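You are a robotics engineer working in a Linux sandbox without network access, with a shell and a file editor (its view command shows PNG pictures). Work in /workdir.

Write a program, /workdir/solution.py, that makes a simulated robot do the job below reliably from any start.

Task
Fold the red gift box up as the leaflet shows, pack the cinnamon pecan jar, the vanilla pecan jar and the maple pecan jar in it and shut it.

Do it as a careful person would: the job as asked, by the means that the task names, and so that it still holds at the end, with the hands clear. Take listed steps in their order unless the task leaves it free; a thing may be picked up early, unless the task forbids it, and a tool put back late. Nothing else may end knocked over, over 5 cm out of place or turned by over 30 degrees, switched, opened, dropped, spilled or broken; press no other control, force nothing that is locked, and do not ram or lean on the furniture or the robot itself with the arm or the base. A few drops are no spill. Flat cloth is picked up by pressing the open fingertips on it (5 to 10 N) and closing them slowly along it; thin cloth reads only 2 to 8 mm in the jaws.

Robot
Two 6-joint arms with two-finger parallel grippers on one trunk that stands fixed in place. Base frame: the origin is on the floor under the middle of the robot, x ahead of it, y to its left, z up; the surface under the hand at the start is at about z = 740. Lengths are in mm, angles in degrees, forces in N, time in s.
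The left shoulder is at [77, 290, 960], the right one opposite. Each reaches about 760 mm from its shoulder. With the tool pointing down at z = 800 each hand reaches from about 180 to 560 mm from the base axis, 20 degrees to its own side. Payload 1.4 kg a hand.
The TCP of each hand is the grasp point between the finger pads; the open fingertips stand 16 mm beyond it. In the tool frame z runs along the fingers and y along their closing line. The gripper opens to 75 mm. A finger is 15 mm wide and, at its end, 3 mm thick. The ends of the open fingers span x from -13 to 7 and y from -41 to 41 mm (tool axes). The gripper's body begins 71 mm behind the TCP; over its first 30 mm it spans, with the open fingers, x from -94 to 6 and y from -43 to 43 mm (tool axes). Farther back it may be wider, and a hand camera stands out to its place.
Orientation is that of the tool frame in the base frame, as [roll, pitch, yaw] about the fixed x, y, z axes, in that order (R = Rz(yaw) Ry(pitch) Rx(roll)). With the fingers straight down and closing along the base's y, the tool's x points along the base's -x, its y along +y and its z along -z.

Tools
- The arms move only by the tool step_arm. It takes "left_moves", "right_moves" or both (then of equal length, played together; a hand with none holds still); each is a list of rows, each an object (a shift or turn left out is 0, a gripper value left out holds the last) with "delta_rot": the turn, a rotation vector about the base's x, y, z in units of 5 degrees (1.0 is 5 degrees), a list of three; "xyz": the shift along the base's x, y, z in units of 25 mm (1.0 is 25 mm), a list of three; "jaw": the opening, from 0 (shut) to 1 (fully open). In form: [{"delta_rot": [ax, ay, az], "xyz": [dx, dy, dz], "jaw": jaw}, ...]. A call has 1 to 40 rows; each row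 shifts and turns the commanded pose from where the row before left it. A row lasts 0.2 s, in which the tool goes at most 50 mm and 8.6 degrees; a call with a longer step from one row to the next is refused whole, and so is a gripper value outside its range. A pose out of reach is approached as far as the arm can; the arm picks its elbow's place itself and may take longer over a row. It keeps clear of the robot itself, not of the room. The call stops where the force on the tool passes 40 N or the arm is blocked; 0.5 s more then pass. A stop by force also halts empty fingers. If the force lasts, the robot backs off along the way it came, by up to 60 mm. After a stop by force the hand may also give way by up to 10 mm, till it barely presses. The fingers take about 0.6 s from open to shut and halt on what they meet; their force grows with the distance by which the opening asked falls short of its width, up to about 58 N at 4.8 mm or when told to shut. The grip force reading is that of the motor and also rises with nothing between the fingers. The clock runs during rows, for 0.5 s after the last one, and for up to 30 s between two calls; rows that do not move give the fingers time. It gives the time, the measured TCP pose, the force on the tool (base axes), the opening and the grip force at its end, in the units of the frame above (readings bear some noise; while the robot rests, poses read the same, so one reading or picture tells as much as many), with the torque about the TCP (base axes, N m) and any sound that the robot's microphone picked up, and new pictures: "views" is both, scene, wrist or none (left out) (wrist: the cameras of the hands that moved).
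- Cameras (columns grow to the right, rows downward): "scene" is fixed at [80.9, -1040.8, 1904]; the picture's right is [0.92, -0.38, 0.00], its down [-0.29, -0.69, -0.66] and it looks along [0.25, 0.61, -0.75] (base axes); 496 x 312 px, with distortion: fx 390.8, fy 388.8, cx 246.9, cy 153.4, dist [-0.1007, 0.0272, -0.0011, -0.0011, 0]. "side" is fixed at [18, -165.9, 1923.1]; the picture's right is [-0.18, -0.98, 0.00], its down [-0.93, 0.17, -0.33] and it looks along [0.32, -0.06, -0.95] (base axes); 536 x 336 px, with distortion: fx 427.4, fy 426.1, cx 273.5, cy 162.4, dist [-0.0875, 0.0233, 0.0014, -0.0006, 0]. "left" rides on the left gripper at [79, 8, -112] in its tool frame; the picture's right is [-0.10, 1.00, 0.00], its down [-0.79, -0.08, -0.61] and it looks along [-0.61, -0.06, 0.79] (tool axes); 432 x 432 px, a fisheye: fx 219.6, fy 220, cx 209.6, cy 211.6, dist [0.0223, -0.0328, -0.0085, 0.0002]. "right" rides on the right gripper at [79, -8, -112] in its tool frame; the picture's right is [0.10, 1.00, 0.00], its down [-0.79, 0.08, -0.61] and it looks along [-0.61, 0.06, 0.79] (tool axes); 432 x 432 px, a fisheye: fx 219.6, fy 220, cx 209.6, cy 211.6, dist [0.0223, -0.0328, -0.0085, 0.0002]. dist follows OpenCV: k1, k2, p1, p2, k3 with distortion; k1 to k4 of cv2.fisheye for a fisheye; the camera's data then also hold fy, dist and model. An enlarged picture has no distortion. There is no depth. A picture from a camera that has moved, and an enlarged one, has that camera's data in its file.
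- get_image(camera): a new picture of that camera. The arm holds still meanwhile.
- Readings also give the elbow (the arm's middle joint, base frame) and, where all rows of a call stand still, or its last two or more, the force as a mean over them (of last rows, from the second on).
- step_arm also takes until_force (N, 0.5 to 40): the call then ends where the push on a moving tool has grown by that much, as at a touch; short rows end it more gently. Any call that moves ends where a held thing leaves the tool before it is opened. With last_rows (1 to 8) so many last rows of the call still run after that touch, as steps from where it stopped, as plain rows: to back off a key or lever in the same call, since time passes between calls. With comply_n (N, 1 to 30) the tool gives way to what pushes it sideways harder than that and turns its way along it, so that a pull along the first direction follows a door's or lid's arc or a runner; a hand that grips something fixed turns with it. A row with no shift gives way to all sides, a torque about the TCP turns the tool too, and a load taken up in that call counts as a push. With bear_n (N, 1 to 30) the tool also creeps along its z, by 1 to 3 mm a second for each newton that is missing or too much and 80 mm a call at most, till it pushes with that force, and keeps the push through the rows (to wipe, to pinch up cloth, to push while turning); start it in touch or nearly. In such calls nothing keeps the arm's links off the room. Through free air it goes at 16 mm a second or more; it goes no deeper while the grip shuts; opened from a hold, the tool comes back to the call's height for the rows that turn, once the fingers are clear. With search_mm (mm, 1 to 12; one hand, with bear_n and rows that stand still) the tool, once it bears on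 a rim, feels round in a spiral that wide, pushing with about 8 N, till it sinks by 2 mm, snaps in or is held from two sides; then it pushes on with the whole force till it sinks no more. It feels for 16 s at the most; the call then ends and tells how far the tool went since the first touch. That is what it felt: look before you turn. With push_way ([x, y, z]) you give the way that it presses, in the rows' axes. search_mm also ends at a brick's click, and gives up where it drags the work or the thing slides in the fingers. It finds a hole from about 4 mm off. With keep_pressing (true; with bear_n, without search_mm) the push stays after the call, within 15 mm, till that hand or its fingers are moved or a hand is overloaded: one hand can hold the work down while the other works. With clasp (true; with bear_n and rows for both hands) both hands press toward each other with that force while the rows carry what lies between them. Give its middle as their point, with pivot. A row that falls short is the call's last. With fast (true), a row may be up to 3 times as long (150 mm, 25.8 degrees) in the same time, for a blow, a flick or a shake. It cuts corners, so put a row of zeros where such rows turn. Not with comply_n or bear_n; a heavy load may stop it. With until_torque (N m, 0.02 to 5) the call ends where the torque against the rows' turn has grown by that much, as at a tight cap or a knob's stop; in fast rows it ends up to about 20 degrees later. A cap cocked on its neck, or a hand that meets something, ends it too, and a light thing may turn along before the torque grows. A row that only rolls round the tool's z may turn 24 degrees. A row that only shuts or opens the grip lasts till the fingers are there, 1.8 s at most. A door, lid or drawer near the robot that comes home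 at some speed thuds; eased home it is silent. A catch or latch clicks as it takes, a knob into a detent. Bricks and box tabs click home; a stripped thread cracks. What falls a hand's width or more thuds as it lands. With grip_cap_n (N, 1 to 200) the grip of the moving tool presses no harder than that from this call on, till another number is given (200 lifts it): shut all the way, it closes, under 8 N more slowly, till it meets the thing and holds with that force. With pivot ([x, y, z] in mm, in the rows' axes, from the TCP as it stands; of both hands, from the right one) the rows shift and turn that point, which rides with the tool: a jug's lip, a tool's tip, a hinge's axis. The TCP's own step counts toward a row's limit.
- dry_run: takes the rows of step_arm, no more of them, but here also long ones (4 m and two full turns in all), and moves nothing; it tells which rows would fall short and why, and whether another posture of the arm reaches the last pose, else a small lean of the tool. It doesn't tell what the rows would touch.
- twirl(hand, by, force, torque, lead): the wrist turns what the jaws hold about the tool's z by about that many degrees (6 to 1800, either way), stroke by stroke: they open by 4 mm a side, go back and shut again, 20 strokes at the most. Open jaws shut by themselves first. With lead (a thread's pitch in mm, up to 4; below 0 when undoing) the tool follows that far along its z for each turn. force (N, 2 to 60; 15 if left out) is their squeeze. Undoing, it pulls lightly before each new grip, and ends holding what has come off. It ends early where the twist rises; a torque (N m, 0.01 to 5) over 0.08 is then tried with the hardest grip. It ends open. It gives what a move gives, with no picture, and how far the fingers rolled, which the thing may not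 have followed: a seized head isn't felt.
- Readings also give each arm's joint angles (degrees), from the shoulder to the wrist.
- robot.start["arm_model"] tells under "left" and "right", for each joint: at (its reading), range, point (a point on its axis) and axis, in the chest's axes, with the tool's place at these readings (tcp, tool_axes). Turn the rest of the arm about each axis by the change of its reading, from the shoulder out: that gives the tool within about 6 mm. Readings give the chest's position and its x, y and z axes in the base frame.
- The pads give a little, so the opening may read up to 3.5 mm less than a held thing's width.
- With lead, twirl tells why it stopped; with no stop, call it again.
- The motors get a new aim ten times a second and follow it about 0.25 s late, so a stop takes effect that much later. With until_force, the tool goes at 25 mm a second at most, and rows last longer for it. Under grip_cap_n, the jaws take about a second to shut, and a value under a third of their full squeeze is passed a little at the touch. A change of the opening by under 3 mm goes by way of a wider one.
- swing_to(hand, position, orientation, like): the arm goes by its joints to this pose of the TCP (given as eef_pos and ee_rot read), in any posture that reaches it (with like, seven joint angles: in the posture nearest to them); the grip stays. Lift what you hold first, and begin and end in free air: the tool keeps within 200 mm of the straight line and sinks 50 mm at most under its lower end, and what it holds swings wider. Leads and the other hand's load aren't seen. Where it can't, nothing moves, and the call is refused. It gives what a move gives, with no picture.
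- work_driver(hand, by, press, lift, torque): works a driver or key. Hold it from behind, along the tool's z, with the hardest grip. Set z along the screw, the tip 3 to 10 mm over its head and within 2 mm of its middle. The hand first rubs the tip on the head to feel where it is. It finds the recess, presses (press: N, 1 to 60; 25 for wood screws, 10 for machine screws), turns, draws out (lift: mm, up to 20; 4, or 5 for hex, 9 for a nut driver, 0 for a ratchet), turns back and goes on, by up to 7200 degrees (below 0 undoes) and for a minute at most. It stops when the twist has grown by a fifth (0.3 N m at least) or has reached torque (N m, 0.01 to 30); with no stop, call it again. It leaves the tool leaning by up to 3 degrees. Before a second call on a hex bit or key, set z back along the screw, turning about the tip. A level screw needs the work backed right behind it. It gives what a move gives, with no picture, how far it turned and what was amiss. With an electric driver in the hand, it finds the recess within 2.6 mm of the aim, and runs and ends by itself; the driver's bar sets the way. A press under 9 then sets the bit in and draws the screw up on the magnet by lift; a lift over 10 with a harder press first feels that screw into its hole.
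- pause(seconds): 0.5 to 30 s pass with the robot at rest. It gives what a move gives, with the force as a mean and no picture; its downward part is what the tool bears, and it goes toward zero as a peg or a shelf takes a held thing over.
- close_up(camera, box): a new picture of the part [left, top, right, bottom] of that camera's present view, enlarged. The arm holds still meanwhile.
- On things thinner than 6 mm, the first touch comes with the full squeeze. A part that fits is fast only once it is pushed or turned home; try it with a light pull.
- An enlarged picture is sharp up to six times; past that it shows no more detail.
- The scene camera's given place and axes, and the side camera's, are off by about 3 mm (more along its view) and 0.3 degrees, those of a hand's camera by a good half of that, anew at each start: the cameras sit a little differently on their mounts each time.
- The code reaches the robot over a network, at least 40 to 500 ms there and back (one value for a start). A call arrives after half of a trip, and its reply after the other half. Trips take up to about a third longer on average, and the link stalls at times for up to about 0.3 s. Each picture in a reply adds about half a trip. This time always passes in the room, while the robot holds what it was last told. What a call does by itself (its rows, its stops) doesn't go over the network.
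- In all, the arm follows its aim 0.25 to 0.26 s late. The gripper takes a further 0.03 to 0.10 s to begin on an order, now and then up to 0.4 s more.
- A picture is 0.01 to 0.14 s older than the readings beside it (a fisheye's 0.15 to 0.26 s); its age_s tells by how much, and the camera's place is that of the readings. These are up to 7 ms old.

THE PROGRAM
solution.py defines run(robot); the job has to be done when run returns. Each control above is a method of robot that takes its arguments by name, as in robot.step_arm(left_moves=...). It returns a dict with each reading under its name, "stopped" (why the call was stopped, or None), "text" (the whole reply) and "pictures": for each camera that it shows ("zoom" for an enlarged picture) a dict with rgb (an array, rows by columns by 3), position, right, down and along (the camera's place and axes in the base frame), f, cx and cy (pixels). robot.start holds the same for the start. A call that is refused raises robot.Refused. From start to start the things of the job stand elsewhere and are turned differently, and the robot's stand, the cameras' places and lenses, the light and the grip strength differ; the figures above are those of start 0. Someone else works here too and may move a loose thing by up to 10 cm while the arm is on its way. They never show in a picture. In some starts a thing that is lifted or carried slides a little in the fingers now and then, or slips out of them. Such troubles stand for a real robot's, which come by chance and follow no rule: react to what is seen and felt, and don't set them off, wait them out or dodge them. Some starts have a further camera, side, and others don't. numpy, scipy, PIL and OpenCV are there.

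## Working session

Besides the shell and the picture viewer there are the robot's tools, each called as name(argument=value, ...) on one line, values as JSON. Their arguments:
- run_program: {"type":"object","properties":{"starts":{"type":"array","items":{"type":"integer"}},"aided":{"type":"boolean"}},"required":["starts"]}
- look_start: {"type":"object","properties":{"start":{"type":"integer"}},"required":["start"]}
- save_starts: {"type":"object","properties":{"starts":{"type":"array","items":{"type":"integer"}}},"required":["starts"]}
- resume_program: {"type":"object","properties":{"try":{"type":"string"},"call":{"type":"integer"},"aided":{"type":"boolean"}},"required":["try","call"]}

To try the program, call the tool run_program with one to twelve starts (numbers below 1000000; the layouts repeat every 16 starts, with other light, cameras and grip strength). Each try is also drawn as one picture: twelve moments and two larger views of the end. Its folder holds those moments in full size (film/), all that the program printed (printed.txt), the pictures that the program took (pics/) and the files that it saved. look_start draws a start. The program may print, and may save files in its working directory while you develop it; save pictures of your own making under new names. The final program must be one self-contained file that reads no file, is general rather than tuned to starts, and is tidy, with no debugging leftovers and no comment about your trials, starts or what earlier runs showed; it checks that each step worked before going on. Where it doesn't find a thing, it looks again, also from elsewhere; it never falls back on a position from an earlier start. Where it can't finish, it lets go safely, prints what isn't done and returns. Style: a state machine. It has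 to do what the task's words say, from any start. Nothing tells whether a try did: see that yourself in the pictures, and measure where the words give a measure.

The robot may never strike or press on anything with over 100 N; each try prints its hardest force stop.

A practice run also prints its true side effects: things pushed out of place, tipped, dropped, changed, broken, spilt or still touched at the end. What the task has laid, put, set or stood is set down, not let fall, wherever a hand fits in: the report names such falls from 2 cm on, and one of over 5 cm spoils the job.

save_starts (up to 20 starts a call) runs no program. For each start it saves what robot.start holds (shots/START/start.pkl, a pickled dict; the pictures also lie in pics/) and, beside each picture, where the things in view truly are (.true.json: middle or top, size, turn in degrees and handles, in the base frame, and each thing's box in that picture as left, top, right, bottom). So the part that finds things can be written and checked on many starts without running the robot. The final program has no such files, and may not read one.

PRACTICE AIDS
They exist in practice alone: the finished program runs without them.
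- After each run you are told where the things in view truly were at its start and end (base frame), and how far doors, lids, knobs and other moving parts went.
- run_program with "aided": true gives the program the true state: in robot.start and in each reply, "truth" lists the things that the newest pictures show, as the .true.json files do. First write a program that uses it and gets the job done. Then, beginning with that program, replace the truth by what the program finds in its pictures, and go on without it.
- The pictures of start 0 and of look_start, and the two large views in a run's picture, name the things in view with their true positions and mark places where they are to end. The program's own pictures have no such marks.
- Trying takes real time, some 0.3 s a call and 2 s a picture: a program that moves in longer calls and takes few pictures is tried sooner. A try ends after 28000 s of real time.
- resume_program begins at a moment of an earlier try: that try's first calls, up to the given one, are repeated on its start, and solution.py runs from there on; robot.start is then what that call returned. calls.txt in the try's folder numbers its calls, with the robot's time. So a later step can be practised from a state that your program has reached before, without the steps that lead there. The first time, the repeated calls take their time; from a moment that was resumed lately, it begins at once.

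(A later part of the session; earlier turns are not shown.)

run_program(starts=[128,129,130,131,132,133,134,135,136,137,138,139])

```text
start 128: the program ran to its end; ended at 694 s after 506 calls; force stops 0; side effects: none; picture: runs/088_start128/film.png
truly, at the start (base frame, mm): red gift box middle [343.0, -43.0, 741.0], turned -79.0 degrees; cinnamon pecan jar middle [578.0, 121.0, 761.0], turned -10.0 degrees; red gift box inside top [347.0, -42.0, 743.0], turned -79.0 degrees; vanilla pecan jar middle [331.0, 439.0, 761.0], turned -167.0 degrees; maple pecan jar middle [287.0, -488.0, 761.0], turned -29.0 degrees; red gift box right front ear middle [281.0, -182.0, 741.0], turned to -0.0 degrees (shut 90.0, open 0.0); red gift box right outer wall middle [369.0, -176.0, 741.0], turned to -0.0 degrees (shut 90.0, open 0.0); red gift box front wall middle [256.0, -60.0, 741.0], turned to 0.0 degrees (shut 90.0, open 0.0); red gift box right wall top middle [376.0, -212.0, 741.0], turned to 0.0 degrees (shut 90.0, open 0.0); red gift box right inner wall middle [382.0, -246.0, 741.0], turned to 0.0 degrees (shut 90.0, open 0.0); red gift box right back ear middle [453.0, -149.0, 741.0], turned to 0.0 degrees (shut 90.0, open 0.0); red gift box back wall middle [431.0, -26.0, 741.0], turned to -0.0 degrees (shut 90.0, open 0.0); small flame ring middle [290.0, 743.0, 749.0], turned -90.0 degrees; red gift box left front ear middle [234.0, 63.0, 741.0], turned to -0.0 degrees (shut 90.0, open 0.0); large flame ring middle [255.0, 280.0, 749.0], turned -81.0 degrees; red gift box left outer wall middle [318.0, 91.0, 741.0], turned to -0.0 degrees (shut 90.0, open 0.0)
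truly, at the end (base frame, mm): red gift box middle [406.0, 20.0, 741.0], turned -92.0 degrees; cinnamon pecan jar middle [404.0, -37.0, 764.0], turned -62.0 degrees; red gift box inside top [410.0, 19.0, 743.0], turned -92.0 degrees; vanilla pecan jar middle [406.0, 17.0, 764.0], turned 111.0 degrees; maple pecan jar middle [409.0, 74.0, 764.0], turned 57.0 degrees; red gift box right wall top middle [402.0, -80.0, 807.0], turned to 78.2 degrees (shut 90.0, open 0.0); red gift box left wall top middle [410.0, 120.0, 807.0], turned to 86.9 degrees (shut 90.0, open 0.0); red gift box right lid wing middle [411.0, -72.0, 780.0], turned to 91.9 degrees (shut 90.0, open 0.0); red gift box left lid wing middle [419.0, 110.0, 780.0], turned to 92.1 degrees (shut 90.0, open 0.0); red gift box left outer wall middle [410.0, 123.0, 774.0], turned to 89.6 degrees (shut 90.0, open 0.0); red gift box right inner wall middle [402.0, -77.0, 776.0], turned to 101.1 degrees (shut 90.0, open 0.0); red gift box right outer wall middle [401.0, -84.0, 774.0], turned to 89.7 degrees (shut 90.0, open 0.0); red gift box left inner wall middle [410.0, 116.0, 775.0], turned to 92.5 degrees (shut 90.0, open 0.0); red gift box left front ear middle [378.0, 121.0, 773.0], turned to 89.5 degrees (shut 90.0, open 0.0); red gift box right front ear middle [370.0, -79.0, 773.0], turned to 89.5 degrees (shut 90.0, open 0.0); red gift box left back ear middle [445.0, 118.0, 775.0], turned to 89.6 degrees (shut 90.0, open 0.0)
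truly, parts that move: red gift box right front ear turns from 90 (shut) to 0 (open) degrees: -0 at the start, -78.8 to 159.3 on the way, 89.5 at the end; red gift box right outer wall turns from 90 (shut) to 0 (open) degrees: -0 at the start, -0.1 to 90.4 on the way, 89.7 at the end; red gift box front wall turns from 90 (shut) to 0 (open) degrees: 0 at the start, 0 to 161.8 on the way, 89.6 at the end; red gift box right wall top turns from 90 (shut) to 0 (open) degrees: 0 at the start, -0.3 to 80.8 on the way, 78.2 at the end; red gift box right inner wall turns from 90 (shut) to 0 (open) degrees: 0 at the start, 0 to 122.2 on the way, 101.1 at the end; red gift box right back ear turns from 90 (shut) to 0 (open) degrees: 0 at the start, 0 to 172 on the way, 89.5 at the end; red gift box back wall turns from 90 (shut) to 0 (open) degrees: -0 at the start, -0.4 to 90.7 on the way, 83.8 at the end; red gift box left front ear turns from 90 (shut) to 0 (open) degrees: -0 at the start, -78.8 to 159.3 on the way, 89.5 at the end
Done: the box is folded, packed and shut.

start 129: the program ran to its end; ended at 857 s after 563 calls; force stops 0; side effects: none; picture: runs/088_start129/film.png
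truly, at the start (base frame, mm): red gift box middle [404.0, -176.0, 741.0], turned -65.0 degrees; cinnamon pecan jar middle [677.0, 51.0, 761.0], turned -100.0 degrees; red gift box inside top [408.0, -174.0, 743.0], turned -65.0 degrees; vanilla pecan jar middle [485.0, 178.0, 761.0], turned 94.0 degrees; maple pecan jar middle [304.0, -457.0, 761.0], turned 18.0 degrees; red gift box right front ear middle [378.0, -327.0, 741.0], turned to -0.0 degrees (shut 90.0, open 0.0); red gift box front wall middle [324.0, -214.0, 741.0], turned to 0.0 degrees (shut 90.0, open 0.0); red gift box right outer wall middle [462.0, -299.0, 741.0], turned to -0.0 degrees (shut 90.0, open 0.0); red gift box right wall top middle [478.0, -331.0, 741.0], turned to 0.0 degrees (shut 90.0, open 0.0); red gift box right inner wall middle [493.0, -363.0, 741.0], turned to 0.0 degrees (shut 90.0, open 0.0); large flame ring middle [305.0, 230.0, 749.0], turned -81.0 degrees; ramekin middle [445.0, -470.0, 763.0], turned -86.0 degrees; red gift box left front ear middle [271.0, -101.0, 741.0], turned to -0.0 degrees (shut 90.0, open 0.0); red gift box right back ear middle [537.0, -251.0, 741.0], turned to 0.0 degrees (shut 90.0, open 0.0); red gift box back wall middle [485.0, -138.0, 741.0], turned to -0.0 degrees (shut 90.0, open 0.0); red gift box left outer wall middle [346.0, -53.0, 741.0], turned to -0.0 degrees (shut 90.0, open 0.0)
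truly, at the end (base frame, mm): red gift box middle [411.0, 25.0, 741.0], turned -91.0 degrees; cinnamon pecan jar middle [409.0, -29.0, 764.0], turned -162.0 degrees; red gift box inside top [415.0, 25.0, 743.0], turned -91.0 degrees; vanilla pecan jar middle [402.0, 23.0, 764.0], turned 44.0 degrees; maple pecan jar middle [410.0, 77.0, 764.0], turned 98.0 degrees; red gift box left wall top middle [413.0, 125.0, 807.0], turned to 77.0 degrees (shut 90.0, open 0.0); red gift box right wall top middle [410.0, -75.0, 807.0], turned to 77.8 degrees (shut 90.0, open 0.0); red gift box left lid wing middle [420.0, 116.0, 780.0], turned to 92.7 degrees (shut 90.0, open 0.0); red gift box right lid wing middle [417.0, -66.0, 780.0], turned to 93.4 degrees (shut 90.0, open 0.0); red gift box left inner wall middle [413.0, 121.0, 776.0], turned to 102.3 degrees (shut 90.0, open 0.0); red gift box left outer wall middle [413.0, 129.0, 774.0], turned to 89.7 degrees (shut 90.0, open 0.0); red gift box left front ear middle [380.0, 126.0, 774.0], turned to 89.5 degrees (shut 90.0, open 0.0); red gift box right inner wall middle [410.0, -71.0, 776.0], turned to 101.4 degrees (shut 90.0, open 0.0); red gift box right outer wall middle [410.0, -78.0, 774.0], turned to 89.7 degrees (shut 90.0, open 0.0); red gift box left back ear middle [447.0, 125.0, 774.0], turned to 89.5 degrees (shut 90.0, open 0.0); red gift box lid middle [418.0, 25.0, 804.0], turned to 96.7 degrees (shut 90.0, open 0.0)
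truly, parts that move: red gift box right front ear turns from 90 (shut) to 0 (open) degrees: -0 at the start, -78.8 to 159.7 on the way, 89.5 at the end; red gift box front wall turns from 90 (shut) to 0 (open) degrees: 0 at the start, 0 to 161.6 on the way, 87.4 at the end; red gift box right outer wall turns from 90 (shut) to 0 (open) degrees: -0 at the start, -1.6 to 90.5 on the way, 89.7 at the end; red gift box right wall top turns from 90 (shut) to 0 (open) degrees: 0 at the start, -0.6 to 80.3 on the way, 77.8 at the end; red gift box right inner wall turns from 90 (shut) to 0 (open) degrees: 0 at the start, -0.1 to 124 on the way, 101.4 at the end; red gift box left front ear turns from 90 (shut) to 0 (open) degrees: -0 at the start, -78.8 to 159.2 on the way, 89.5 at the end; red gift box right back ear turns from 90 (shut) to 0 (open) degrees: 0 at the start, 0 to 172 on the way, 89.8 at the end; red gift box back wall turns from 90 (shut) to 0 (open) degrees: -0 at the start, -0.4 to 90.7 on the way, 85.7 at the end
putting the jars out of the way: the cinnamon jar stands elsewhere
Done: the box is folded, packed and shut.

start 130: the program ran to its end; ended at 899 s after 523 calls; force stops 0; side effects: none; picture: runs/088_start130/film.png
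truly, at the start (base frame, mm): red gift box middle [456.0, -58.0, 741.0], turned -68.0 degrees; cinnamon pecan jar middle [566.0, 189.0, 761.0], turned -119.0 degrees; red gift box inside top [459.0, -57.0, 743.0], turned -68.0 degrees; vanilla pecan jar middle [601.0, 280.0, 761.0], turned 19.0 degrees; maple pecan jar middle [438.0, -367.0, 761.0], turned -153.0 degrees; red gift box front wall middle [373.0, -91.0, 741.0], turned to 0.0 degrees (shut 90.0, open 0.0); red gift box right front ear middle [420.0, -207.0, 741.0], turned to -0.0 degrees (shut 90.0, open 0.0); red gift box left front ear middle [328.0, 26.0, 741.0], turned to -0.0 degrees (shut 90.0, open 0.0); large flame ring middle [405.0, 330.0, 749.0], turned -81.0 degrees; red gift box right outer wall middle [506.0, -185.0, 741.0], turned to -0.0 degrees (shut 90.0, open 0.0); red gift box right wall top middle [519.0, -218.0, 741.0], turned to 0.0 degrees (shut 90.0, open 0.0); red gift box left outer wall middle [406.0, 68.0, 741.0], turned to -0.0 degrees (shut 90.0, open 0.0); red gift box right inner wall middle [532.0, -251.0, 741.0], turned to 0.0 degrees (shut 90.0, open 0.0); red gift box left wall top middle [392.0, 102.0, 741.0], turned to 0.0 degrees (shut 90.0, open 0.0); red gift box back wall middle [539.0, -26.0, 741.0], turned to -0.0 degrees (shut 90.0, open 0.0); red gift box right back ear middle [583.0, -142.0, 741.0], turned to 0.0 degrees (shut 90.0, open 0.0)
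truly, at the end (base frame, mm): red gift box middle [398.0, 29.0, 741.0], turned -92.0 degrees; cinnamon pecan jar middle [397.0, -25.0, 764.0], turned -179.0 degrees; red gift box inside top [402.0, 29.0, 743.0], turned -92.0 degrees; vanilla pecan jar middle [400.0, 27.0, 764.0], turned -54.0 degrees; maple pecan jar middle [397.0, 87.0, 764.0], turned -77.0 degrees; red gift box left wall top middle [402.0, 129.0, 807.0], turned to 78.2 degrees (shut 90.0, open 0.0); red gift box right wall top middle [394.0, -71.0, 807.0], turned to 78.4 degrees (shut 90.0, open 0.0); red gift box left lid wing middle [403.0, 120.0, 780.0], turned to 92.6 degrees (shut 90.0, open 0.0); red gift box left outer wall middle [402.0, 133.0, 774.0], turned to 89.7 degrees (shut 90.0, open 0.0); red gift box left inner wall middle [402.0, 125.0, 776.0], turned to 101.0 degrees (shut 90.0, open 0.0); red gift box left front ear middle [370.0, 130.0, 773.0], turned to 89.5 degrees (shut 90.0, open 0.0); red gift box right lid wing middle [396.0, -61.0, 780.0], turned to 93.4 degrees (shut 90.0, open 0.0); red gift box right outer wall middle [394.0, -74.0, 774.0], turned to 89.7 degrees (shut 90.0, open 0.0); red gift box right inner wall middle [394.0, -67.0, 776.0], turned to 100.9 degrees (shut 90.0, open 0.0); red gift box left back ear middle [433.0, 128.0, 772.0], turned to 89.5 degrees (shut 90.0, open 0.0); red gift box lid middle [398.0, 29.0, 804.0], turned to 91.3 degrees (shut 90.0, open 0.0)
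truly, parts that move: red gift box front wall turns from 90 (shut) to 0 (open) degrees: 0 at the start, 0 to 161.3 on the way, 89.2 at the end; red gift box right front ear turns from 90 (shut) to 0 (open) degrees: -0 at the start, -77.8 to 158.3 on the way, 89.5 at the end; red gift box left front ear turns from 90 (shut) to 0 (open) degrees: -0 at the start, -77.8 to 161.1 on the way, 89.5 at the end; red gift box right outer wall turns from 90 (shut) to 0 (open) degrees: -0 at the start, -0.2 to 90.4 on the way, 89.7 at the end; red gift box right wall top turns from 90 (shut) to 0 (open) degrees: 0 at the start, -1.9 to 80.7 on the way, 78.4 at the end; red gift box left outer wall turns from 90 (shut) to 0 (open) degrees: -0 at the start, -0.1 to 90.5 on the way, 89.7 at the end; red gift box right inner wall turns from 90 (shut) to 0 (open) degrees: 0 at the start, 0 to 122.4 on the way, 100.9 at the end; red gift box left wall top turns from 90 (shut) to 0 (open) degrees: 0 at the start, -2.1 to 81.5 on the way, 78.2 at the end
Done: the box is folded, packed and shut.

start 131: the program ran to its end; ended at 831 s after 518 calls; force stops 0; side effects: none; picture: runs/088_start131/film.png
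truly, at the start (base frame, mm): red gift box middle [339.0, -178.0, 742.0], turned -119.0 degrees; cinnamon pecan jar middle [541.0, 272.0, 761.0], turned 154.0 degrees; red gift box inside top [343.0, -180.0, 743.0], turned -119.0 degrees; vanilla pecan jar middle [431.0, 204.0, 761.0], turned 5.0 degrees; maple pecan jar middle [469.0, -355.0, 764.0], turned 96.0 degrees; red gift box left front ear middle [322.0, -27.0, 742.0], turned to -0.0 degrees (shut 90.0, open 0.0); red gift box front wall middle [261.0, -136.0, 742.0], turned to -0.0 degrees (shut 90.0, open 0.0); large flame ring middle [305.0, 230.0, 749.0], turned -81.0 degrees; red gift box left wall top middle [421.0, -28.0, 742.0], turned to -0.0 degrees (shut 90.0, open 0.0); red gift box left outer wall middle [404.0, -59.0, 742.0], turned to -0.0 degrees (shut 90.0, open 0.0); red gift box left inner wall middle [438.0, 3.0, 742.0], turned to -0.0 degrees (shut 90.0, open 0.0); red gift box right front ear middle [202.0, -246.0, 741.0], turned to 0.0 degrees (shut 90.0, open 0.0); red gift box back wall middle [417.0, -221.0, 741.0], turned to -0.0 degrees (shut 90.0, open 0.0); red gift box right outer wall middle [274.0, -298.0, 741.0], turned to 0.0 degrees (shut 90.0, open 0.0); red gift box right wall top middle [257.0, -329.0, 741.0], turned to -0.0 degrees (shut 90.0, open 0.0); red gift box right back ear middle [356.0, -330.0, 741.0], turned to 0.0 degrees (shut 90.0, open 0.0)
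truly, at the end (base frame, mm): red gift box middle [405.0, 26.0, 741.0], turned -88.0 degrees; cinnamon pecan jar middle [403.0, -32.0, 764.0], turned 85.0 degrees; red gift box inside top [409.0, 26.0, 743.0], turned -88.0 degrees; vanilla pecan jar middle [398.0, 22.0, 764.0], turned -63.0 degrees; maple pecan jar middle [402.0, 81.0, 764.0], turned -172.0 degrees; red gift box right wall top middle [409.0, -74.0, 807.0], turned to 76.9 degrees (shut 90.0, open 0.0); red gift box left wall top middle [402.0, 126.0, 807.0], turned to 80.1 degrees (shut 90.0, open 0.0); red gift box right lid wing middle [416.0, -64.0, 780.0], turned to 93.9 degrees (shut 90.0, open 0.0); red gift box left lid wing middle [410.0, 117.0, 780.0], turned to 93.4 degrees (shut 90.0, open 0.0); red gift box right inner wall middle [408.0, -70.0, 776.0], turned to 102.3 degrees (shut 90.0, open 0.0); red gift box right outer wall middle [409.0, -77.0, 774.0], turned to 89.7 degrees (shut 90.0, open 0.0); red gift box left outer wall middle [402.0, 130.0, 774.0], turned to 89.6 degrees (shut 90.0, open 0.0); red gift box left inner wall middle [402.0, 123.0, 776.0], turned to 99.1 degrees (shut 90.0, open 0.0); red gift box right front ear middle [376.0, -75.0, 774.0], turned to 89.5 degrees (shut 90.0, open 0.0); red gift box left front ear middle [369.0, 125.0, 774.0], turned to 89.5 degrees (shut 90.0, open 0.0); red gift box right back ear middle [443.0, -73.0, 775.0], turned to 89.5 degrees (shut 90.0, open 0.0)
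truly, parts that move: red gift box left front ear turns from 90 (shut) to 0 (open) degrees: -0 at the start, -78.8 to 160 on the way, 89.5 at the end; red gift box front wall turns from 90 (shut) to 0 (open) degrees: -0 at the start, -0 to 161.7 on the way, 87.3 at the end; red gift box left wall top turns from 90 (shut) to 0 (open) degrees: -0 at the start, -2.7 to 80.5 on the way, 80.1 at the end; red gift box left outer wall turns from 90 (shut) to 0 (open) degrees: -0 at the start, -0.6 to 90.4 on the way, 89.6 at the end; red gift box left inner wall turns from 90 (shut) to 0 (open) degrees: -0 at the start, -0.1 to 106.1 on the way, 99.1 at the end; red gift box right front ear turns from 90 (shut) to 0 (open) degrees: 0 at the start, -78.8 to 157.8 on the way, 89.5 at the end; red gift box back wall turns from 90 (shut) to 0 (open) degrees: -0 at the start, -0.4 to 88.5 on the way, 85.1 at the end; red gift box right outer wall turns from 90 (shut) to 0 (open) degrees: 0 at the start, -1.6 to 90.4 on the way, 89.7 at the end
packing the jars: the vanilla jar stands elsewhere
Done: the box is folded, packed and shut.

start 132: the program ran to its end; ended at 769 s after 574 calls; force stops 1, the hardest at 40 N; side effects: none; picture: runs/088_start132/film.png
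truly, at the start (base frame, mm): red gift box middle [312.0, 64.0, 741.0], turned -91.0 degrees; cinnamon pecan jar middle [411.0, 401.0, 761.0], turned 44.0 degrees; red gift box inside top [316.0, 64.0, 743.0], turned -91.0 degrees; vanilla pecan jar middle [394.0, 294.0, 761.0], turned -68.0 degrees; maple pecan jar middle [328.0, -422.0, 761.0], turned -39.0 degrees; red gift box right front ear middle [222.0, -59.0, 741.0], turned to -0.0 degrees (shut 90.0, open 0.0); red gift box right outer wall middle [309.0, -72.0, 741.0], turned to -0.0 degrees (shut 90.0, open 0.0); red gift box right wall top middle [308.0, -108.0, 741.0], turned to 0.0 degrees (shut 90.0, open 0.0); red gift box left outer wall middle [315.0, 200.0, 741.0], turned to -0.0 degrees (shut 90.0, open 0.0); red gift box right inner wall middle [307.0, -143.0, 741.0], turned to 0.0 degrees (shut 90.0, open 0.0); red gift box left front ear middle [227.0, 191.0, 741.0], turned to -0.0 degrees (shut 90.0, open 0.0); red gift box left wall top middle [316.0, 236.0, 741.0], turned to 0.0 degrees (shut 90.0, open 0.0); red gift box left inner wall middle [316.0, 271.0, 741.0], turned to 0.0 degrees (shut 90.0, open 0.0); red gift box left back ear middle [402.0, 187.0, 741.0], turned to 0.0 degrees (shut 90.0, open 0.0); red gift box front wall middle [223.0, 66.0, 741.0], turned to 0.0 degrees (shut 90.0, open 0.0); red gift box right back ear middle [397.0, -63.0, 741.0], turned to 0.0 degrees (shut 90.0, open 0.0)
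truly, at the end (base frame, mm): red gift box middle [400.0, 22.0, 741.0], turned -90.0 degrees; cinnamon pecan jar middle [400.0, -35.0, 764.0], turned -46.0 degrees; red gift box inside top [404.0, 22.0, 743.0], turned -90.0 degrees; vanilla pecan jar middle [401.0, 19.0, 764.0], turned -138.0 degrees; maple pecan jar middle [400.0, 76.0, 764.0], turned 30.0 degrees; red gift box right wall top middle [400.0, -78.0, 807.0], turned to 75.2 degrees (shut 90.0, open 0.0); red gift box left wall top middle [400.0, 122.0, 807.0], turned to 75.4 degrees (shut 90.0, open 0.0); red gift box right lid wing middle [410.0, -69.0, 780.0], turned to 93.9 degrees (shut 90.0, open 0.0); red gift box left lid wing middle [411.0, 112.0, 780.0], turned to 93.4 degrees (shut 90.0, open 0.0); red gift box right inner wall middle [400.0, -75.0, 776.0], turned to 103.9 degrees (shut 90.0, open 0.0); red gift box left inner wall middle [400.0, 118.0, 776.0], turned to 103.8 degrees (shut 90.0, open 0.0); red gift box left front ear middle [366.0, 122.0, 775.0], turned to 89.5 degrees (shut 90.0, open 0.0); red gift box left outer wall middle [400.0, 125.0, 774.0], turned to 89.7 degrees (shut 90.0, open 0.0); red gift box right outer wall middle [399.0, -82.0, 774.0], turned to 89.7 degrees (shut 90.0, open 0.0); red gift box right front ear middle [365.0, -78.0, 775.0], turned to 89.5 degrees (shut 90.0, open 0.0); red gift box right back ear middle [435.0, -78.0, 776.0], turned to 89.5 degrees (shut 90.0, open 0.0)
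truly, parts that move: red gift box right front ear turns from 90 (shut) to 0 (open) degrees: -0 at the start, -78.3 to 157.4 on the way, 89.5 at the end; red gift box right outer wall turns from 90 (shut) to 0 (open) degrees: -0 at the start, -0.3 to 90.4 on the way, 89.7 at the end; red gift box right wall top turns from 90 (shut) to 0 (open) degrees: 0 at the start, -1.9 to 80.2 on the way, 75.2 at the end; red gift box left outer wall turns from 90 (shut) to 0 (open) degrees: -0 at the start, -0.3 to 90.5 on the way, 89.7 at the end; red gift box right inner wall turns from 90 (shut) to 0 (open) degrees: 0 at the start, -0.1 to 109.1 on the way, 103.9 at the end; red gift box left front ear turns from 90 (shut) to 0 (open) degrees: -0 at the start, -78.3 to 158.4 on the way, 89.5 at the end; red gift box left wall top turns from 90 (shut) to 0 (open) degrees: 0 at the start, -0.7 to 80.5 on the way, 75.4 at the end; red gift box left inner wall turns from 90 (shut) to 0 (open) degrees: 0 at the start, -0.1 to 125.4 on the way, 103.8 at the end
raising the front wall: stopped in row 23 (right hand): the force on the tool passed its limit at 40 N (the readings are from after the stop); the commanded pose is now the measured one
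Done: the box is folded, packed and shut.

start 133: the program ran to its end; ended at 735 s after 541 calls; force stops 0; side effects: none; picture: runs/088_start133/film.png
truly, at the start (base frame, mm): red gift box middle [454.0, 1.0, 741.0], turned -59.0 degrees; cinnamon pecan jar middle [509.0, 403.0, 761.0], turned -41.0 degrees; red gift box inside top [457.0, 3.0, 743.0], turned -59.0 degrees; vanilla pecan jar middle [291.0, 416.0, 761.0], turned -32.0 degrees; maple pecan jar middle [290.0, -205.0, 761.0], turned -138.0 degrees; red gift box left front ear middle [314.0, 62.0, 741.0], turned to -0.0 degrees (shut 90.0, open 0.0); red gift box front wall middle [378.0, -45.0, 741.0], turned to 0.0 degrees (shut 90.0, open 0.0); red gift box left inner wall middle [346.0, 178.0, 741.0], turned to 0.0 degrees (shut 90.0, open 0.0); red gift box left wall top middle [365.0, 148.0, 741.0], turned to 0.0 degrees (shut 90.0, open 0.0); large flame ring middle [255.0, 330.0, 749.0], turned -81.0 degrees; red gift box left outer wall middle [383.0, 117.0, 741.0], turned to -0.0 degrees (shut 90.0, open 0.0); red gift box right front ear middle [443.0, -151.0, 741.0], turned to -0.0 degrees (shut 90.0, open 0.0); red gift box left back ear middle [464.0, 153.0, 741.0], turned to 0.0 degrees (shut 90.0, open 0.0); red gift box right outer wall middle [524.0, -115.0, 741.0], turned to -0.0 degrees (shut 90.0, open 0.0); red gift box back wall middle [530.0, 47.0, 741.0], turned to -0.0 degrees (shut 90.0, open 0.0); red gift box left lid wing middle [545.0, 192.0, 741.0], turned to 0.0 degrees (shut 90.0, open 0.0)
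truly, at the end (base frame, mm): red gift box middle [391.0, 19.0, 741.0], turned -92.0 degrees; red gift box inside top [395.0, 18.0, 743.0], turned -92.0 degrees; maple pecan jar middle [391.0, 73.0, 764.0], turned -110.0 degrees; red gift box left wall top middle [393.0, 119.0, 807.0], turned to 78.6 degrees (shut 90.0, open 0.0); red gift box right wall top middle [388.0, -82.0, 807.0], turned to 82.6 degrees (shut 90.0, open 0.0); red gift box left lid wing middle [403.0, 110.0, 780.0], turned to 90.4 degrees (shut 90.0, open 0.0); red gift box left outer wall middle [394.0, 122.0, 774.0], turned to 89.6 degrees (shut 90.0, open 0.0); red gift box left inner wall middle [393.0, 115.0, 776.0], turned to 100.6 degrees (shut 90.0, open 0.0); red gift box left front ear middle [360.0, 120.0, 774.0], turned to 89.5 degrees (shut 90.0, open 0.0); red gift box right lid wing middle [398.0, -74.0, 780.0], turned to 90.1 degrees (shut 90.0, open 0.0); red gift box right outer wall middle [388.0, -85.0, 774.0], turned to 89.6 degrees (shut 90.0, open 0.0); red gift box right inner wall middle [388.0, -78.0, 775.0], turned to 96.7 degrees (shut 90.0, open 0.0); red gift box left back ear middle [429.0, 118.0, 775.0], turned to 89.5 degrees (shut 90.0, open 0.0); red gift box right back ear middle [423.0, -82.0, 775.0], turned to 89.7 degrees (shut 90.0, open 0.0); red gift box right front ear middle [354.0, -80.0, 774.0], turned to 89.5 degrees (shut 90.0, open 0.0); red gift box lid middle [400.0, 18.0, 804.0], turned to 99.1 degrees (shut 90.0, open 0.0)
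truly, parts that move: red gift box left front ear turns from 90 (shut) to 0 (open) degrees: -0 at the start, -78.9 to 157.1 on the way, 89.5 at the end; red gift box front wall turns from 90 (shut) to 0 (open) degrees: 0 at the start, 0 to 161.8 on the way, 86.1 at the end; red gift box left inner wall turns from 90 (shut) to 0 (open) degrees: 0 at the start, -0.1 to 126.1 on the way, 100.6 at the end; red gift box left wall top turns from 90 (shut) to 0 (open) degrees: 0 at the start, -1.6 to 82.5 on the way, 78.6 at the end; red gift box left outer wall turns from 90 (shut) to 0 (open) degrees: -0 at the start, -0.2 to 90.5 on the way, 89.6 at the end; red gift box right front ear turns from 90 (shut) to 0 (open) degrees: -0 at the start, -78.9 to 160.7 on the way, 89.5 at the end; red gift box left back ear turns from 90 (shut) to 0 (open) degrees: 0 at the start, 0 to 172 on the way, 89.5 at the end; red gift box right outer wall turns from 90 (shut) to 0 (open) degrees: -0 at the start, -1.5 to 90.4 on the way, 89.6 at the end
Done: the box is folded, packed and shut.

start 134: the program ran to its end; ended at 805 s after 535 calls; force stops 0; side effects: none; picture: runs/088_start134/film.png
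truly, at the start (base frame, mm): red gift box middle [307.0, -1.0, 741.0], turned -68.0 degrees; cinnamon pecan jar middle [436.0, 405.0, 761.0], turned -71.0 degrees; red gift box inside top [311.0, 1.0, 743.0], turned -68.0 degrees; vanilla pecan jar middle [420.0, 293.0, 761.0], turned -70.0 degrees; maple pecan jar middle [311.0, -452.0, 761.0], turned -64.0 degrees; red gift box front wall middle [225.0, -34.0, 741.0], turned to 0.0 degrees (shut 90.0, open 0.0); red gift box right front ear middle [273.0, -150.0, 741.0], turned to -0.0 degrees (shut 90.0, open 0.0); red gift box right outer wall middle [359.0, -126.0, 741.0], turned to -0.0 degrees (shut 90.0, open 0.0); red gift box right wall top middle [372.0, -159.0, 741.0], turned to 0.0 degrees (shut 90.0, open 0.0); large flame ring middle [305.0, 230.0, 749.0], turned -81.0 degrees; red gift box back wall middle [389.0, 33.0, 741.0], turned to -0.0 degrees (shut 90.0, open 0.0); red gift box left wall top middle [241.0, 158.0, 741.0], turned to 0.0 degrees (shut 90.0, open 0.0); red gift box left outer wall middle [255.0, 125.0, 741.0], turned to -0.0 degrees (shut 90.0, open 0.0); red gift box left back ear middle [340.0, 148.0, 741.0], turned to 0.0 degrees (shut 90.0, open 0.0); red gift box left inner wall middle [228.0, 191.0, 741.0], turned to 0.0 degrees (shut 90.0, open 0.0); red gift box left front ear middle [178.0, 82.0, 741.0], turned to -0.0 degrees (shut 90.0, open 0.0)
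truly, at the end (base frame, mm): red gift box middle [410.0, 29.0, 741.0], turned -90.0 degrees; cinnamon pecan jar middle [404.0, -25.0, 764.0], turned -160.0 degrees; red gift box inside top [414.0, 29.0, 743.0], turned -90.0 degrees; vanilla pecan jar middle [405.0, 23.0, 764.0], turned -139.0 degrees; maple pecan jar middle [405.0, 83.0, 764.0], turned 18.0 degrees; red gift box right wall top middle [410.0, -71.0, 807.0], turned to 78.5 degrees (shut 90.0, open 0.0); red gift box left wall top middle [409.0, 130.0, 807.0], turned to 78.7 degrees (shut 90.0, open 0.0); red gift box right lid wing middle [420.0, -62.0, 780.0], turned to 91.9 degrees (shut 90.0, open 0.0); red gift box left lid wing middle [419.0, 120.0, 780.0], turned to 92.4 degrees (shut 90.0, open 0.0); red gift box right inner wall middle [410.0, -67.0, 776.0], turned to 100.7 degrees (shut 90.0, open 0.0); red gift box right outer wall middle [410.0, -74.0, 774.0], turned to 89.6 degrees (shut 90.0, open 0.0); red gift box right front ear middle [376.0, -71.0, 775.0], turned to 89.5 degrees (shut 90.0, open 0.0); red gift box left outer wall middle [409.0, 133.0, 774.0], turned to 89.6 degrees (shut 90.0, open 0.0); red gift box left inner wall middle [409.0, 126.0, 776.0], turned to 100.6 degrees (shut 90.0, open 0.0); red gift box left front ear middle [375.0, 129.0, 775.0], turned to 89.5 degrees (shut 90.0, open 0.0); red gift box right back ear middle [445.0, -71.0, 775.0], turned to 89.5 degrees (shut 90.0, open 0.0)
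truly, parts that move: red gift box front wall turns from 90 (shut) to 0 (open) degrees: 0 at the start, 0 to 161.1 on the way, 85.4 at the end; red gift box right front ear turns from 90 (shut) to 0 (open) degrees: -0 at the start, -76.9 to 158.9 on the way, 89.5 at the end; red gift box right outer wall turns from 90 (shut) to 0 (open) degrees: -0 at the start, -0.1 to 90.4 on the way, 89.6 at the end; red gift box right wall top turns from 90 (shut) to 0 (open) degrees: 0 at the start, -1.6 to 83.1 on the way, 78.5 at the end; red gift box back wall turns from 90 (shut) to 0 (open) degrees: -0 at the start, -0.4 to 87.2 on the way, 83.4 at the end; red gift box left wall top turns from 90 (shut) to 0 (open) degrees: 0 at the start, -2.6 to 81.8 on the way, 78.7 at the end; red gift box left outer wall turns from 90 (shut) to 0 (open) degrees: -0 at the start, -0.1 to 90.5 on the way, 89.6 at the end; red gift box left back ear turns from 90 (shut) to 0 (open) degrees: 0 at the start, 0 to 172 on the way, 89.5 at the end
raising the front wall: the fingers missed the panel
Done: the box is folded, packed and shut.

start 135: the program ran to its end; ended at 758 s after 482 calls; force stops 0; side effects: none; picture: runs/088_start135/film.png
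truly, at the start (base frame, mm): red gift box middle [407.0, -108.0, 741.0], turned -49.0 degrees; cinnamon pecan jar middle [450.0, 256.0, 761.0], turned -38.0 degrees; red gift box inside top [410.0, -105.0, 743.0], turned -49.0 degrees; vanilla pecan jar middle [566.0, 241.0, 761.0], turned -128.0 degrees; maple pecan jar middle [343.0, -402.0, 761.0], turned -28.0 degrees; large flame ring middle [355.0, 180.0, 749.0], turned -81.0 degrees; red gift box left inner wall middle [271.0, 49.0, 741.0], turned to -0.0 degrees (shut 90.0, open 0.0); red gift box left wall top middle [295.0, 22.0, 741.0], turned to -0.0 degrees (shut 90.0, open 0.0); red gift box left back ear middle [391.0, 44.0, 741.0], turned to 0.0 degrees (shut 90.0, open 0.0); red gift box left outer wall middle [318.0, -5.0, 741.0], turned to -0.0 degrees (shut 90.0, open 0.0); red gift box left lid wing middle [464.0, 96.0, 741.0], turned to 0.0 degrees (shut 90.0, open 0.0); red gift box left front ear middle [259.0, -71.0, 741.0], turned to -0.0 degrees (shut 90.0, open 0.0); red gift box front wall middle [341.0, -166.0, 741.0], turned to 0.0 degrees (shut 90.0, open 0.0); red gift box back wall middle [475.0, -49.0, 741.0], turned to -0.0 degrees (shut 90.0, open 0.0); red gift box right front ear middle [423.0, -259.0, 741.0], turned to -0.0 degrees (shut 90.0, open 0.0); red gift box lid middle [541.0, 8.0, 741.0], turned to -0.0 degrees (shut 90.0, open 0.0)
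truly, at the end (base frame, mm): red gift box middle [405.0, 19.0, 741.0], turned -96.0 degrees; cinnamon pecan jar middle [400.0, -36.0, 764.0], turned -104.0 degrees; red gift box inside top [409.0, 18.0, 743.0], turned -96.0 degrees; vanilla pecan jar middle [406.0, 14.0, 764.0], turned 166.0 degrees; maple pecan jar middle [410.0, 75.0, 764.0], turned 56.0 degrees; red gift box right wall top middle [395.0, -81.0, 807.0], turned to 78.0 degrees (shut 90.0, open 0.0); red gift box left wall top middle [415.0, 118.0, 807.0], turned to 80.2 degrees (shut 90.0, open 0.0); red gift box right lid wing middle [406.0, -74.0, 780.0], turned to 90.7 degrees (shut 90.0, open 0.0); red gift box right inner wall middle [395.0, -77.0, 776.0], turned to 101.3 degrees (shut 90.0, open 0.0); red gift box right outer wall middle [395.0, -84.0, 774.0], turned to 89.6 degrees (shut 90.0, open 0.0); red gift box left lid wing middle [424.0, 109.0, 780.0], turned to 90.5 degrees (shut 90.0, open 0.0); red gift box left front ear middle [382.0, 122.0, 774.0], turned to 89.5 degrees (shut 90.0, open 0.0); red gift box right back ear middle [430.0, -84.0, 775.0], turned to 89.5 degrees (shut 90.0, open 0.0); red gift box left outer wall middle [415.0, 122.0, 774.0], turned to 89.6 degrees (shut 90.0, open 0.0); red gift box left inner wall middle [415.0, 115.0, 776.0], turned to 99.1 degrees (shut 90.0, open 0.0); red gift box right front ear middle [362.0, -78.0, 774.0], turned to 89.5 degrees (shut 90.0, open 0.0)
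truly, parts that move: red gift box left inner wall turns from 90 (shut) to 0 (open) degrees: -0 at the start, -0 to 124.8 on the way, 99.1 at the end; red gift box left wall top turns from 90 (shut) to 0 (open) degrees: -0 at the start, -0.2 to 83.2 on the way, 80.2 at the end; red gift box left back ear turns from 90 (shut) to 0 (open) degrees: 0 at the start, 0 to 172 on the way, 89.8 at the end; red gift box left outer wall turns from 90 (shut) to 0 (open) degrees: -0 at the start, -0.2 to 90.5 on the way, 89.6 at the end; red gift box left lid wing turns from 90 (shut) to 0 (open) degrees: 0 at the start, 0 to 172 on the way, 90.5 at the end; red gift box left front ear turns from 90 (shut) to 0 (open) degrees: -0 at the start, -74.1 to 158.6 on the way, 89.5 at the end; red gift box front wall turns from 90 (shut) to 0 (open) degrees: 0 at the start, 0 to 160.1 on the way, 86.9 at the end; red gift box back wall turns from 90 (shut) to 0 (open) degrees: -0 at the start, -0.4 to 87.6 on the way, 83 at the end
Done: the box is folded, packed and shut.

start 136: the program ran to its end; ended at 793 s after 507 calls; force stops 0; side effects: none; picture: runs/088_start136/film.png
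truly, at the start (base frame, mm): red gift box middle [329.0, -112.0, 741.0], turned -107.0 degrees; cinnamon pecan jar middle [442.0, 289.0, 761.0], turned 74.0 degrees; red gift box inside top [333.0, -113.0, 743.0], turned -107.0 degrees; vanilla pecan jar middle [510.0, 152.0, 761.0], turned -16.0 degrees; maple pecan jar middle [315.0, -424.0, 761.0], turned -19.0 degrees; red gift box left inner wall middle [391.0, 86.0, 741.0], turned to 0.0 degrees (shut 90.0, open 0.0); red gift box left front ear middle [283.0, 34.0, 741.0], turned to -0.0 degrees (shut 90.0, open 0.0); red gift box left wall top middle [380.0, 53.0, 741.0], turned to 0.0 degrees (shut 90.0, open 0.0); red gift box left outer wall middle [370.0, 18.0, 741.0], turned to -0.0 degrees (shut 90.0, open 0.0); red gift box right outer wall middle [289.0, -241.0, 741.0], turned to -0.0 degrees (shut 90.0, open 0.0); red gift box right back ear middle [376.0, -257.0, 741.0], turned to 0.0 degrees (shut 90.0, open 0.0); red gift box right wall top middle [278.0, -276.0, 741.0], turned to 0.0 degrees (shut 90.0, open 0.0); large flame ring middle [305.0, 280.0, 749.0], turned -81.0 degrees; red gift box back wall middle [415.0, -138.0, 741.0], turned to -0.0 degrees (shut 90.0, open 0.0); red gift box right inner wall middle [268.0, -309.0, 741.0], turned to 0.0 degrees (shut 90.0, open 0.0); red gift box right front ear middle [209.0, -205.0, 741.0], turned to -0.0 degrees (shut 90.0, open 0.0)
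truly, at the end (base frame, mm): red gift box middle [400.0, 14.0, 741.0], turned -93.0 degrees; cinnamon pecan jar middle [398.0, -41.0, 764.0], turned 1.0 degrees; red gift box inside top [404.0, 14.0, 743.0], turned -93.0 degrees; vanilla pecan jar middle [399.0, 8.0, 764.0], turned -68.0 degrees; maple pecan jar middle [399.0, 68.0, 764.0], turned 47.0 degrees; red gift box left wall top middle [406.0, 114.0, 807.0], turned to 81.0 degrees (shut 90.0, open 0.0); red gift box right wall top middle [394.0, -86.0, 807.0], turned to 78.8 degrees (shut 90.0, open 0.0); red gift box left lid wing middle [410.0, 106.0, 780.0], turned to 91.1 degrees (shut 90.0, open 0.0); red gift box right lid wing middle [399.0, -77.0, 780.0], turned to 90.7 degrees (shut 90.0, open 0.0); red gift box left outer wall middle [406.0, 118.0, 774.0], turned to 89.6 degrees (shut 90.0, open 0.0); red gift box left inner wall middle [406.0, 111.0, 776.0], turned to 98.3 degrees (shut 90.0, open 0.0); red gift box left front ear middle [374.0, 116.0, 773.0], turned to 89.5 degrees (shut 90.0, open 0.0); red gift box right outer wall middle [394.0, -89.0, 774.0], turned to 89.7 degrees (shut 90.0, open 0.0); red gift box right inner wall middle [395.0, -82.0, 776.0], turned to 100.4 degrees (shut 90.0, open 0.0); red gift box right back ear middle [427.0, -87.0, 773.0], turned to 89.5 degrees (shut 90.0, open 0.0); red gift box left back ear middle [438.0, 112.0, 773.0], turned to 89.5 degrees (shut 90.0, open 0.0)
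truly, parts that move: red gift box left inner wall turns from 90 (shut) to 0 (open) degrees: 0 at the start, 0 to 110.3 on the way, 98.3 at the end; red gift box left front ear turns from 90 (shut) to 0 (open) degrees: -0 at the start, -73.9 to 159.2 on the way, 89.5 at the end; red gift box left wall top turns from 90 (shut) to 0 (open) degrees: 0 at the start, -2 to 82.1 on the way, 81 at the end; red gift box left outer wall turns from 90 (shut) to 0 (open) degrees: -0 at the start, -0.1 to 90.4 on the way, 89.6 at the end; red gift box right outer wall turns from 90 (shut) to 0 (open) degrees: -0 at the start, -0.2 to 90.5 on the way, 89.7 at the end; red gift box right back ear turns from 90 (shut) to 0 (open) degrees: 0 at the start, 0 to 172 on the way, 89.5 at the end; red gift box right wall top turns from 90 (shut) to 0 (open) degrees: 0 at the start, -0.4 to 81.2 on the way, 78.8 at the end; red gift box back wall turns from 90 (shut) to 0 (open) degrees: -0 at the start, -0.4 to 90.4 on the way, 88.3 at the end
Done: the box is folded, packed and shut.

start 137: the program ran to its end; ended at 680 s after 515 calls; force stops 0; side effects: none; picture: runs/088_start137/film.png
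truly, at the start (base frame, mm): red gift box middle [388.0, 30.0, 741.0], turned -82.0 degrees; cinnamon pecan jar middle [518.0, 240.0, 761.0], turned -59.0 degrees; red gift box inside top [392.0, 31.0, 743.0], turned -82.0 degrees; vanilla pecan jar middle [604.0, 217.0, 761.0], turned 11.0 degrees; maple pecan jar middle [361.0, -273.0, 761.0], turned -90.0 degrees; red gift box left inner wall middle [359.0, 236.0, 741.0], turned to 0.0 degrees (shut 90.0, open 0.0); red gift box left wall top middle [364.0, 201.0, 741.0], turned to 0.0 degrees (shut 90.0, open 0.0); red gift box left outer wall middle [369.0, 165.0, 741.0], turned to -0.0 degrees (shut 90.0, open 0.0); red gift box left front ear middle [284.0, 142.0, 741.0], turned to -0.0 degrees (shut 90.0, open 0.0); red gift box left back ear middle [458.0, 166.0, 741.0], turned to 0.0 degrees (shut 90.0, open 0.0); large flame ring middle [355.0, 380.0, 749.0], turned -81.0 degrees; red gift box right front ear middle [319.0, -106.0, 741.0], turned to -0.0 degrees (shut 90.0, open 0.0); red gift box front wall middle [300.0, 18.0, 741.0], turned to 0.0 degrees (shut 90.0, open 0.0); red gift box right outer wall middle [407.0, -104.0, 741.0], turned to -0.0 degrees (shut 90.0, open 0.0); red gift box left lid wing middle [547.0, 170.0, 741.0], turned to 0.0 degrees (shut 90.0, open 0.0); red gift box right wall top middle [412.0, -140.0, 741.0], turned to 0.0 degrees (shut 90.0, open 0.0)
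truly, at the end (base frame, mm): red gift box middle [414.0, 31.0, 741.0], turned -93.0 degrees; cinnamon pecan jar middle [409.0, -25.0, 764.0], turned -122.0 degrees; red gift box inside top [418.0, 30.0, 743.0], turned -93.0 degrees; vanilla pecan jar middle [410.0, 26.0, 764.0], turned -49.0 degrees; maple pecan jar middle [418.0, 87.0, 764.0], turned -23.0 degrees; red gift box right wall top middle [408.0, -69.0, 807.0], turned to 76.2 degrees (shut 90.0, open 0.0); red gift box left wall top middle [420.0, 131.0, 807.0], turned to 77.8 degrees (shut 90.0, open 0.0); red gift box right lid wing middle [417.0, -61.0, 780.0], turned to 91.7 degrees (shut 90.0, open 0.0); red gift box right inner wall middle [408.0, -66.0, 776.0], turned to 103.0 degrees (shut 90.0, open 0.0); red gift box right outer wall middle [408.0, -73.0, 774.0], turned to 89.7 degrees (shut 90.0, open 0.0); red gift box right front ear middle [375.0, -67.0, 774.0], turned to 89.5 degrees (shut 90.0, open 0.0); red gift box left lid wing middle [428.0, 121.0, 780.0], turned to 92.4 degrees (shut 90.0, open 0.0); red gift box left front ear middle [387.0, 133.0, 774.0], turned to 89.5 degrees (shut 90.0, open 0.0); red gift box left inner wall middle [420.0, 127.0, 776.0], turned to 101.5 degrees (shut 90.0, open 0.0); red gift box left outer wall middle [420.0, 134.0, 774.0], turned to 89.7 degrees (shut 90.0, open 0.0); red gift box left back ear middle [454.0, 129.0, 775.0], turned to 89.5 degrees (shut 90.0, open 0.0)
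truly, parts that move: red gift box left inner wall turns from 90 (shut) to 0 (open) degrees: 0 at the start, -0.1 to 125.5 on the way, 101.5 at the end; red gift box left wall top turns from 90 (shut) to 0 (open) degrees: 0 at the start, -1.7 to 82.7 on the way, 77.8 at the end; red gift box left outer wall turns from 90 (shut) to 0 (open) degrees: -0 at the start, -0.1 to 90.5 on the way, 89.7 at the end; red gift box left front ear turns from 90 (shut) to 0 (open) degrees: -0 at the start, -78.9 to 158.2 on the way, 89.5 at the end; red gift box left back ear turns from 90 (shut) to 0 (open) degrees: 0 at the start, 0 to 172 on the way, 89.5 at the end; red gift box right front ear turns from 90 (shut) to 0 (open) degrees: -0 at the start, -78.9 to 159.7 on the way, 89.5 at the end; red gift box front wall turns from 90 (shut) to 0 (open) degrees: 0 at the start, 0 to 161.9 on the way, 86.4 at the end; red gift box right outer wall turns from 90 (shut) to 0 (open) degrees: -0 at the start, -0.1 to 90.5 on the way, 89.7 at the end
Done: the box is folded, packed and shut.

start 138: the program ran to its end; ended at 799 s after 512 calls; force stops 0; side effects: none; picture: runs/088_start138/film.png
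truly, at the start (base frame, mm): red gift box middle [430.0, 31.0, 741.0], turned -101.0 degrees; cinnamon pecan jar middle [448.0, 409.0, 761.0], turned -86.0 degrees; red gift box inside top [434.0, 30.0, 743.0], turned -101.0 degrees; vanilla pecan jar middle [544.0, 418.0, 761.0], turned 45.0 degrees; maple pecan jar middle [339.0, -411.0, 761.0], turned 77.0 degrees; red gift box right front ear middle [320.0, -75.0, 741.0], turned to -0.0 degrees (shut 90.0, open 0.0); red gift box right outer wall middle [404.0, -102.0, 741.0], turned to -0.0 degrees (shut 90.0, open 0.0); red gift box right wall top middle [397.0, -138.0, 741.0], turned to 0.0 degrees (shut 90.0, open 0.0); red gift box right inner wall middle [391.0, -172.0, 741.0], turned to 0.0 degrees (shut 90.0, open 0.0); red gift box front wall middle [343.0, 48.0, 741.0], turned to 0.0 degrees (shut 90.0, open 0.0); red gift box right back ear middle [492.0, -108.0, 741.0], turned to 0.0 degrees (shut 90.0, open 0.0); red gift box back wall middle [517.0, 14.0, 741.0], turned to -0.0 degrees (shut 90.0, open 0.0); large flame ring middle [305.0, 330.0, 749.0], turned -81.0 degrees; red gift box right lid wing middle [581.0, -116.0, 741.0], turned to 0.0 degrees (shut 90.0, open 0.0); red gift box left front ear middle [367.0, 170.0, 741.0], turned to -0.0 degrees (shut 90.0, open 0.0); ramekin middle [445.0, -370.0, 763.0], turned -86.0 degrees
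truly, at the end (base frame, mm): red gift box middle [407.0, 20.0, 741.0], turned -91.0 degrees; cinnamon pecan jar middle [400.0, -35.0, 764.0], turned -175.0 degrees; red gift box inside top [411.0, 20.0, 743.0], turned -91.0 degrees; vanilla pecan jar middle [399.0, 16.0, 764.0], turned -37.0 degrees; maple pecan jar middle [402.0, 77.0, 764.0], turned 168.0 degrees; red gift box right wall top middle [406.0, -80.0, 807.0], turned to 75.9 degrees (shut 90.0, open 0.0); red gift box left wall top middle [408.0, 120.0, 807.0], turned to 78.6 degrees (shut 90.0, open 0.0); red gift box right lid wing middle [414.0, -71.0, 780.0], turned to 91.2 degrees (shut 90.0, open 0.0); red gift box left lid wing middle [416.0, 111.0, 780.0], turned to 92.0 degrees (shut 90.0, open 0.0); red gift box right inner wall middle [406.0, -76.0, 776.0], turned to 103.3 degrees (shut 90.0, open 0.0); red gift box right outer wall middle [406.0, -83.0, 774.0], turned to 89.7 degrees (shut 90.0, open 0.0); red gift box left outer wall middle [408.0, 124.0, 774.0], turned to 89.6 degrees (shut 90.0, open 0.0); red gift box left inner wall middle [408.0, 117.0, 776.0], turned to 100.6 degrees (shut 90.0, open 0.0); red gift box right front ear middle [372.0, -80.0, 774.0], turned to 89.5 degrees (shut 90.0, open 0.0); red gift box left front ear middle [374.0, 121.0, 774.0], turned to 89.5 degrees (shut 90.0, open 0.0); red gift box right back ear middle [440.0, -80.0, 775.0], turned to 89.5 degrees (shut 90.0, open 0.0)
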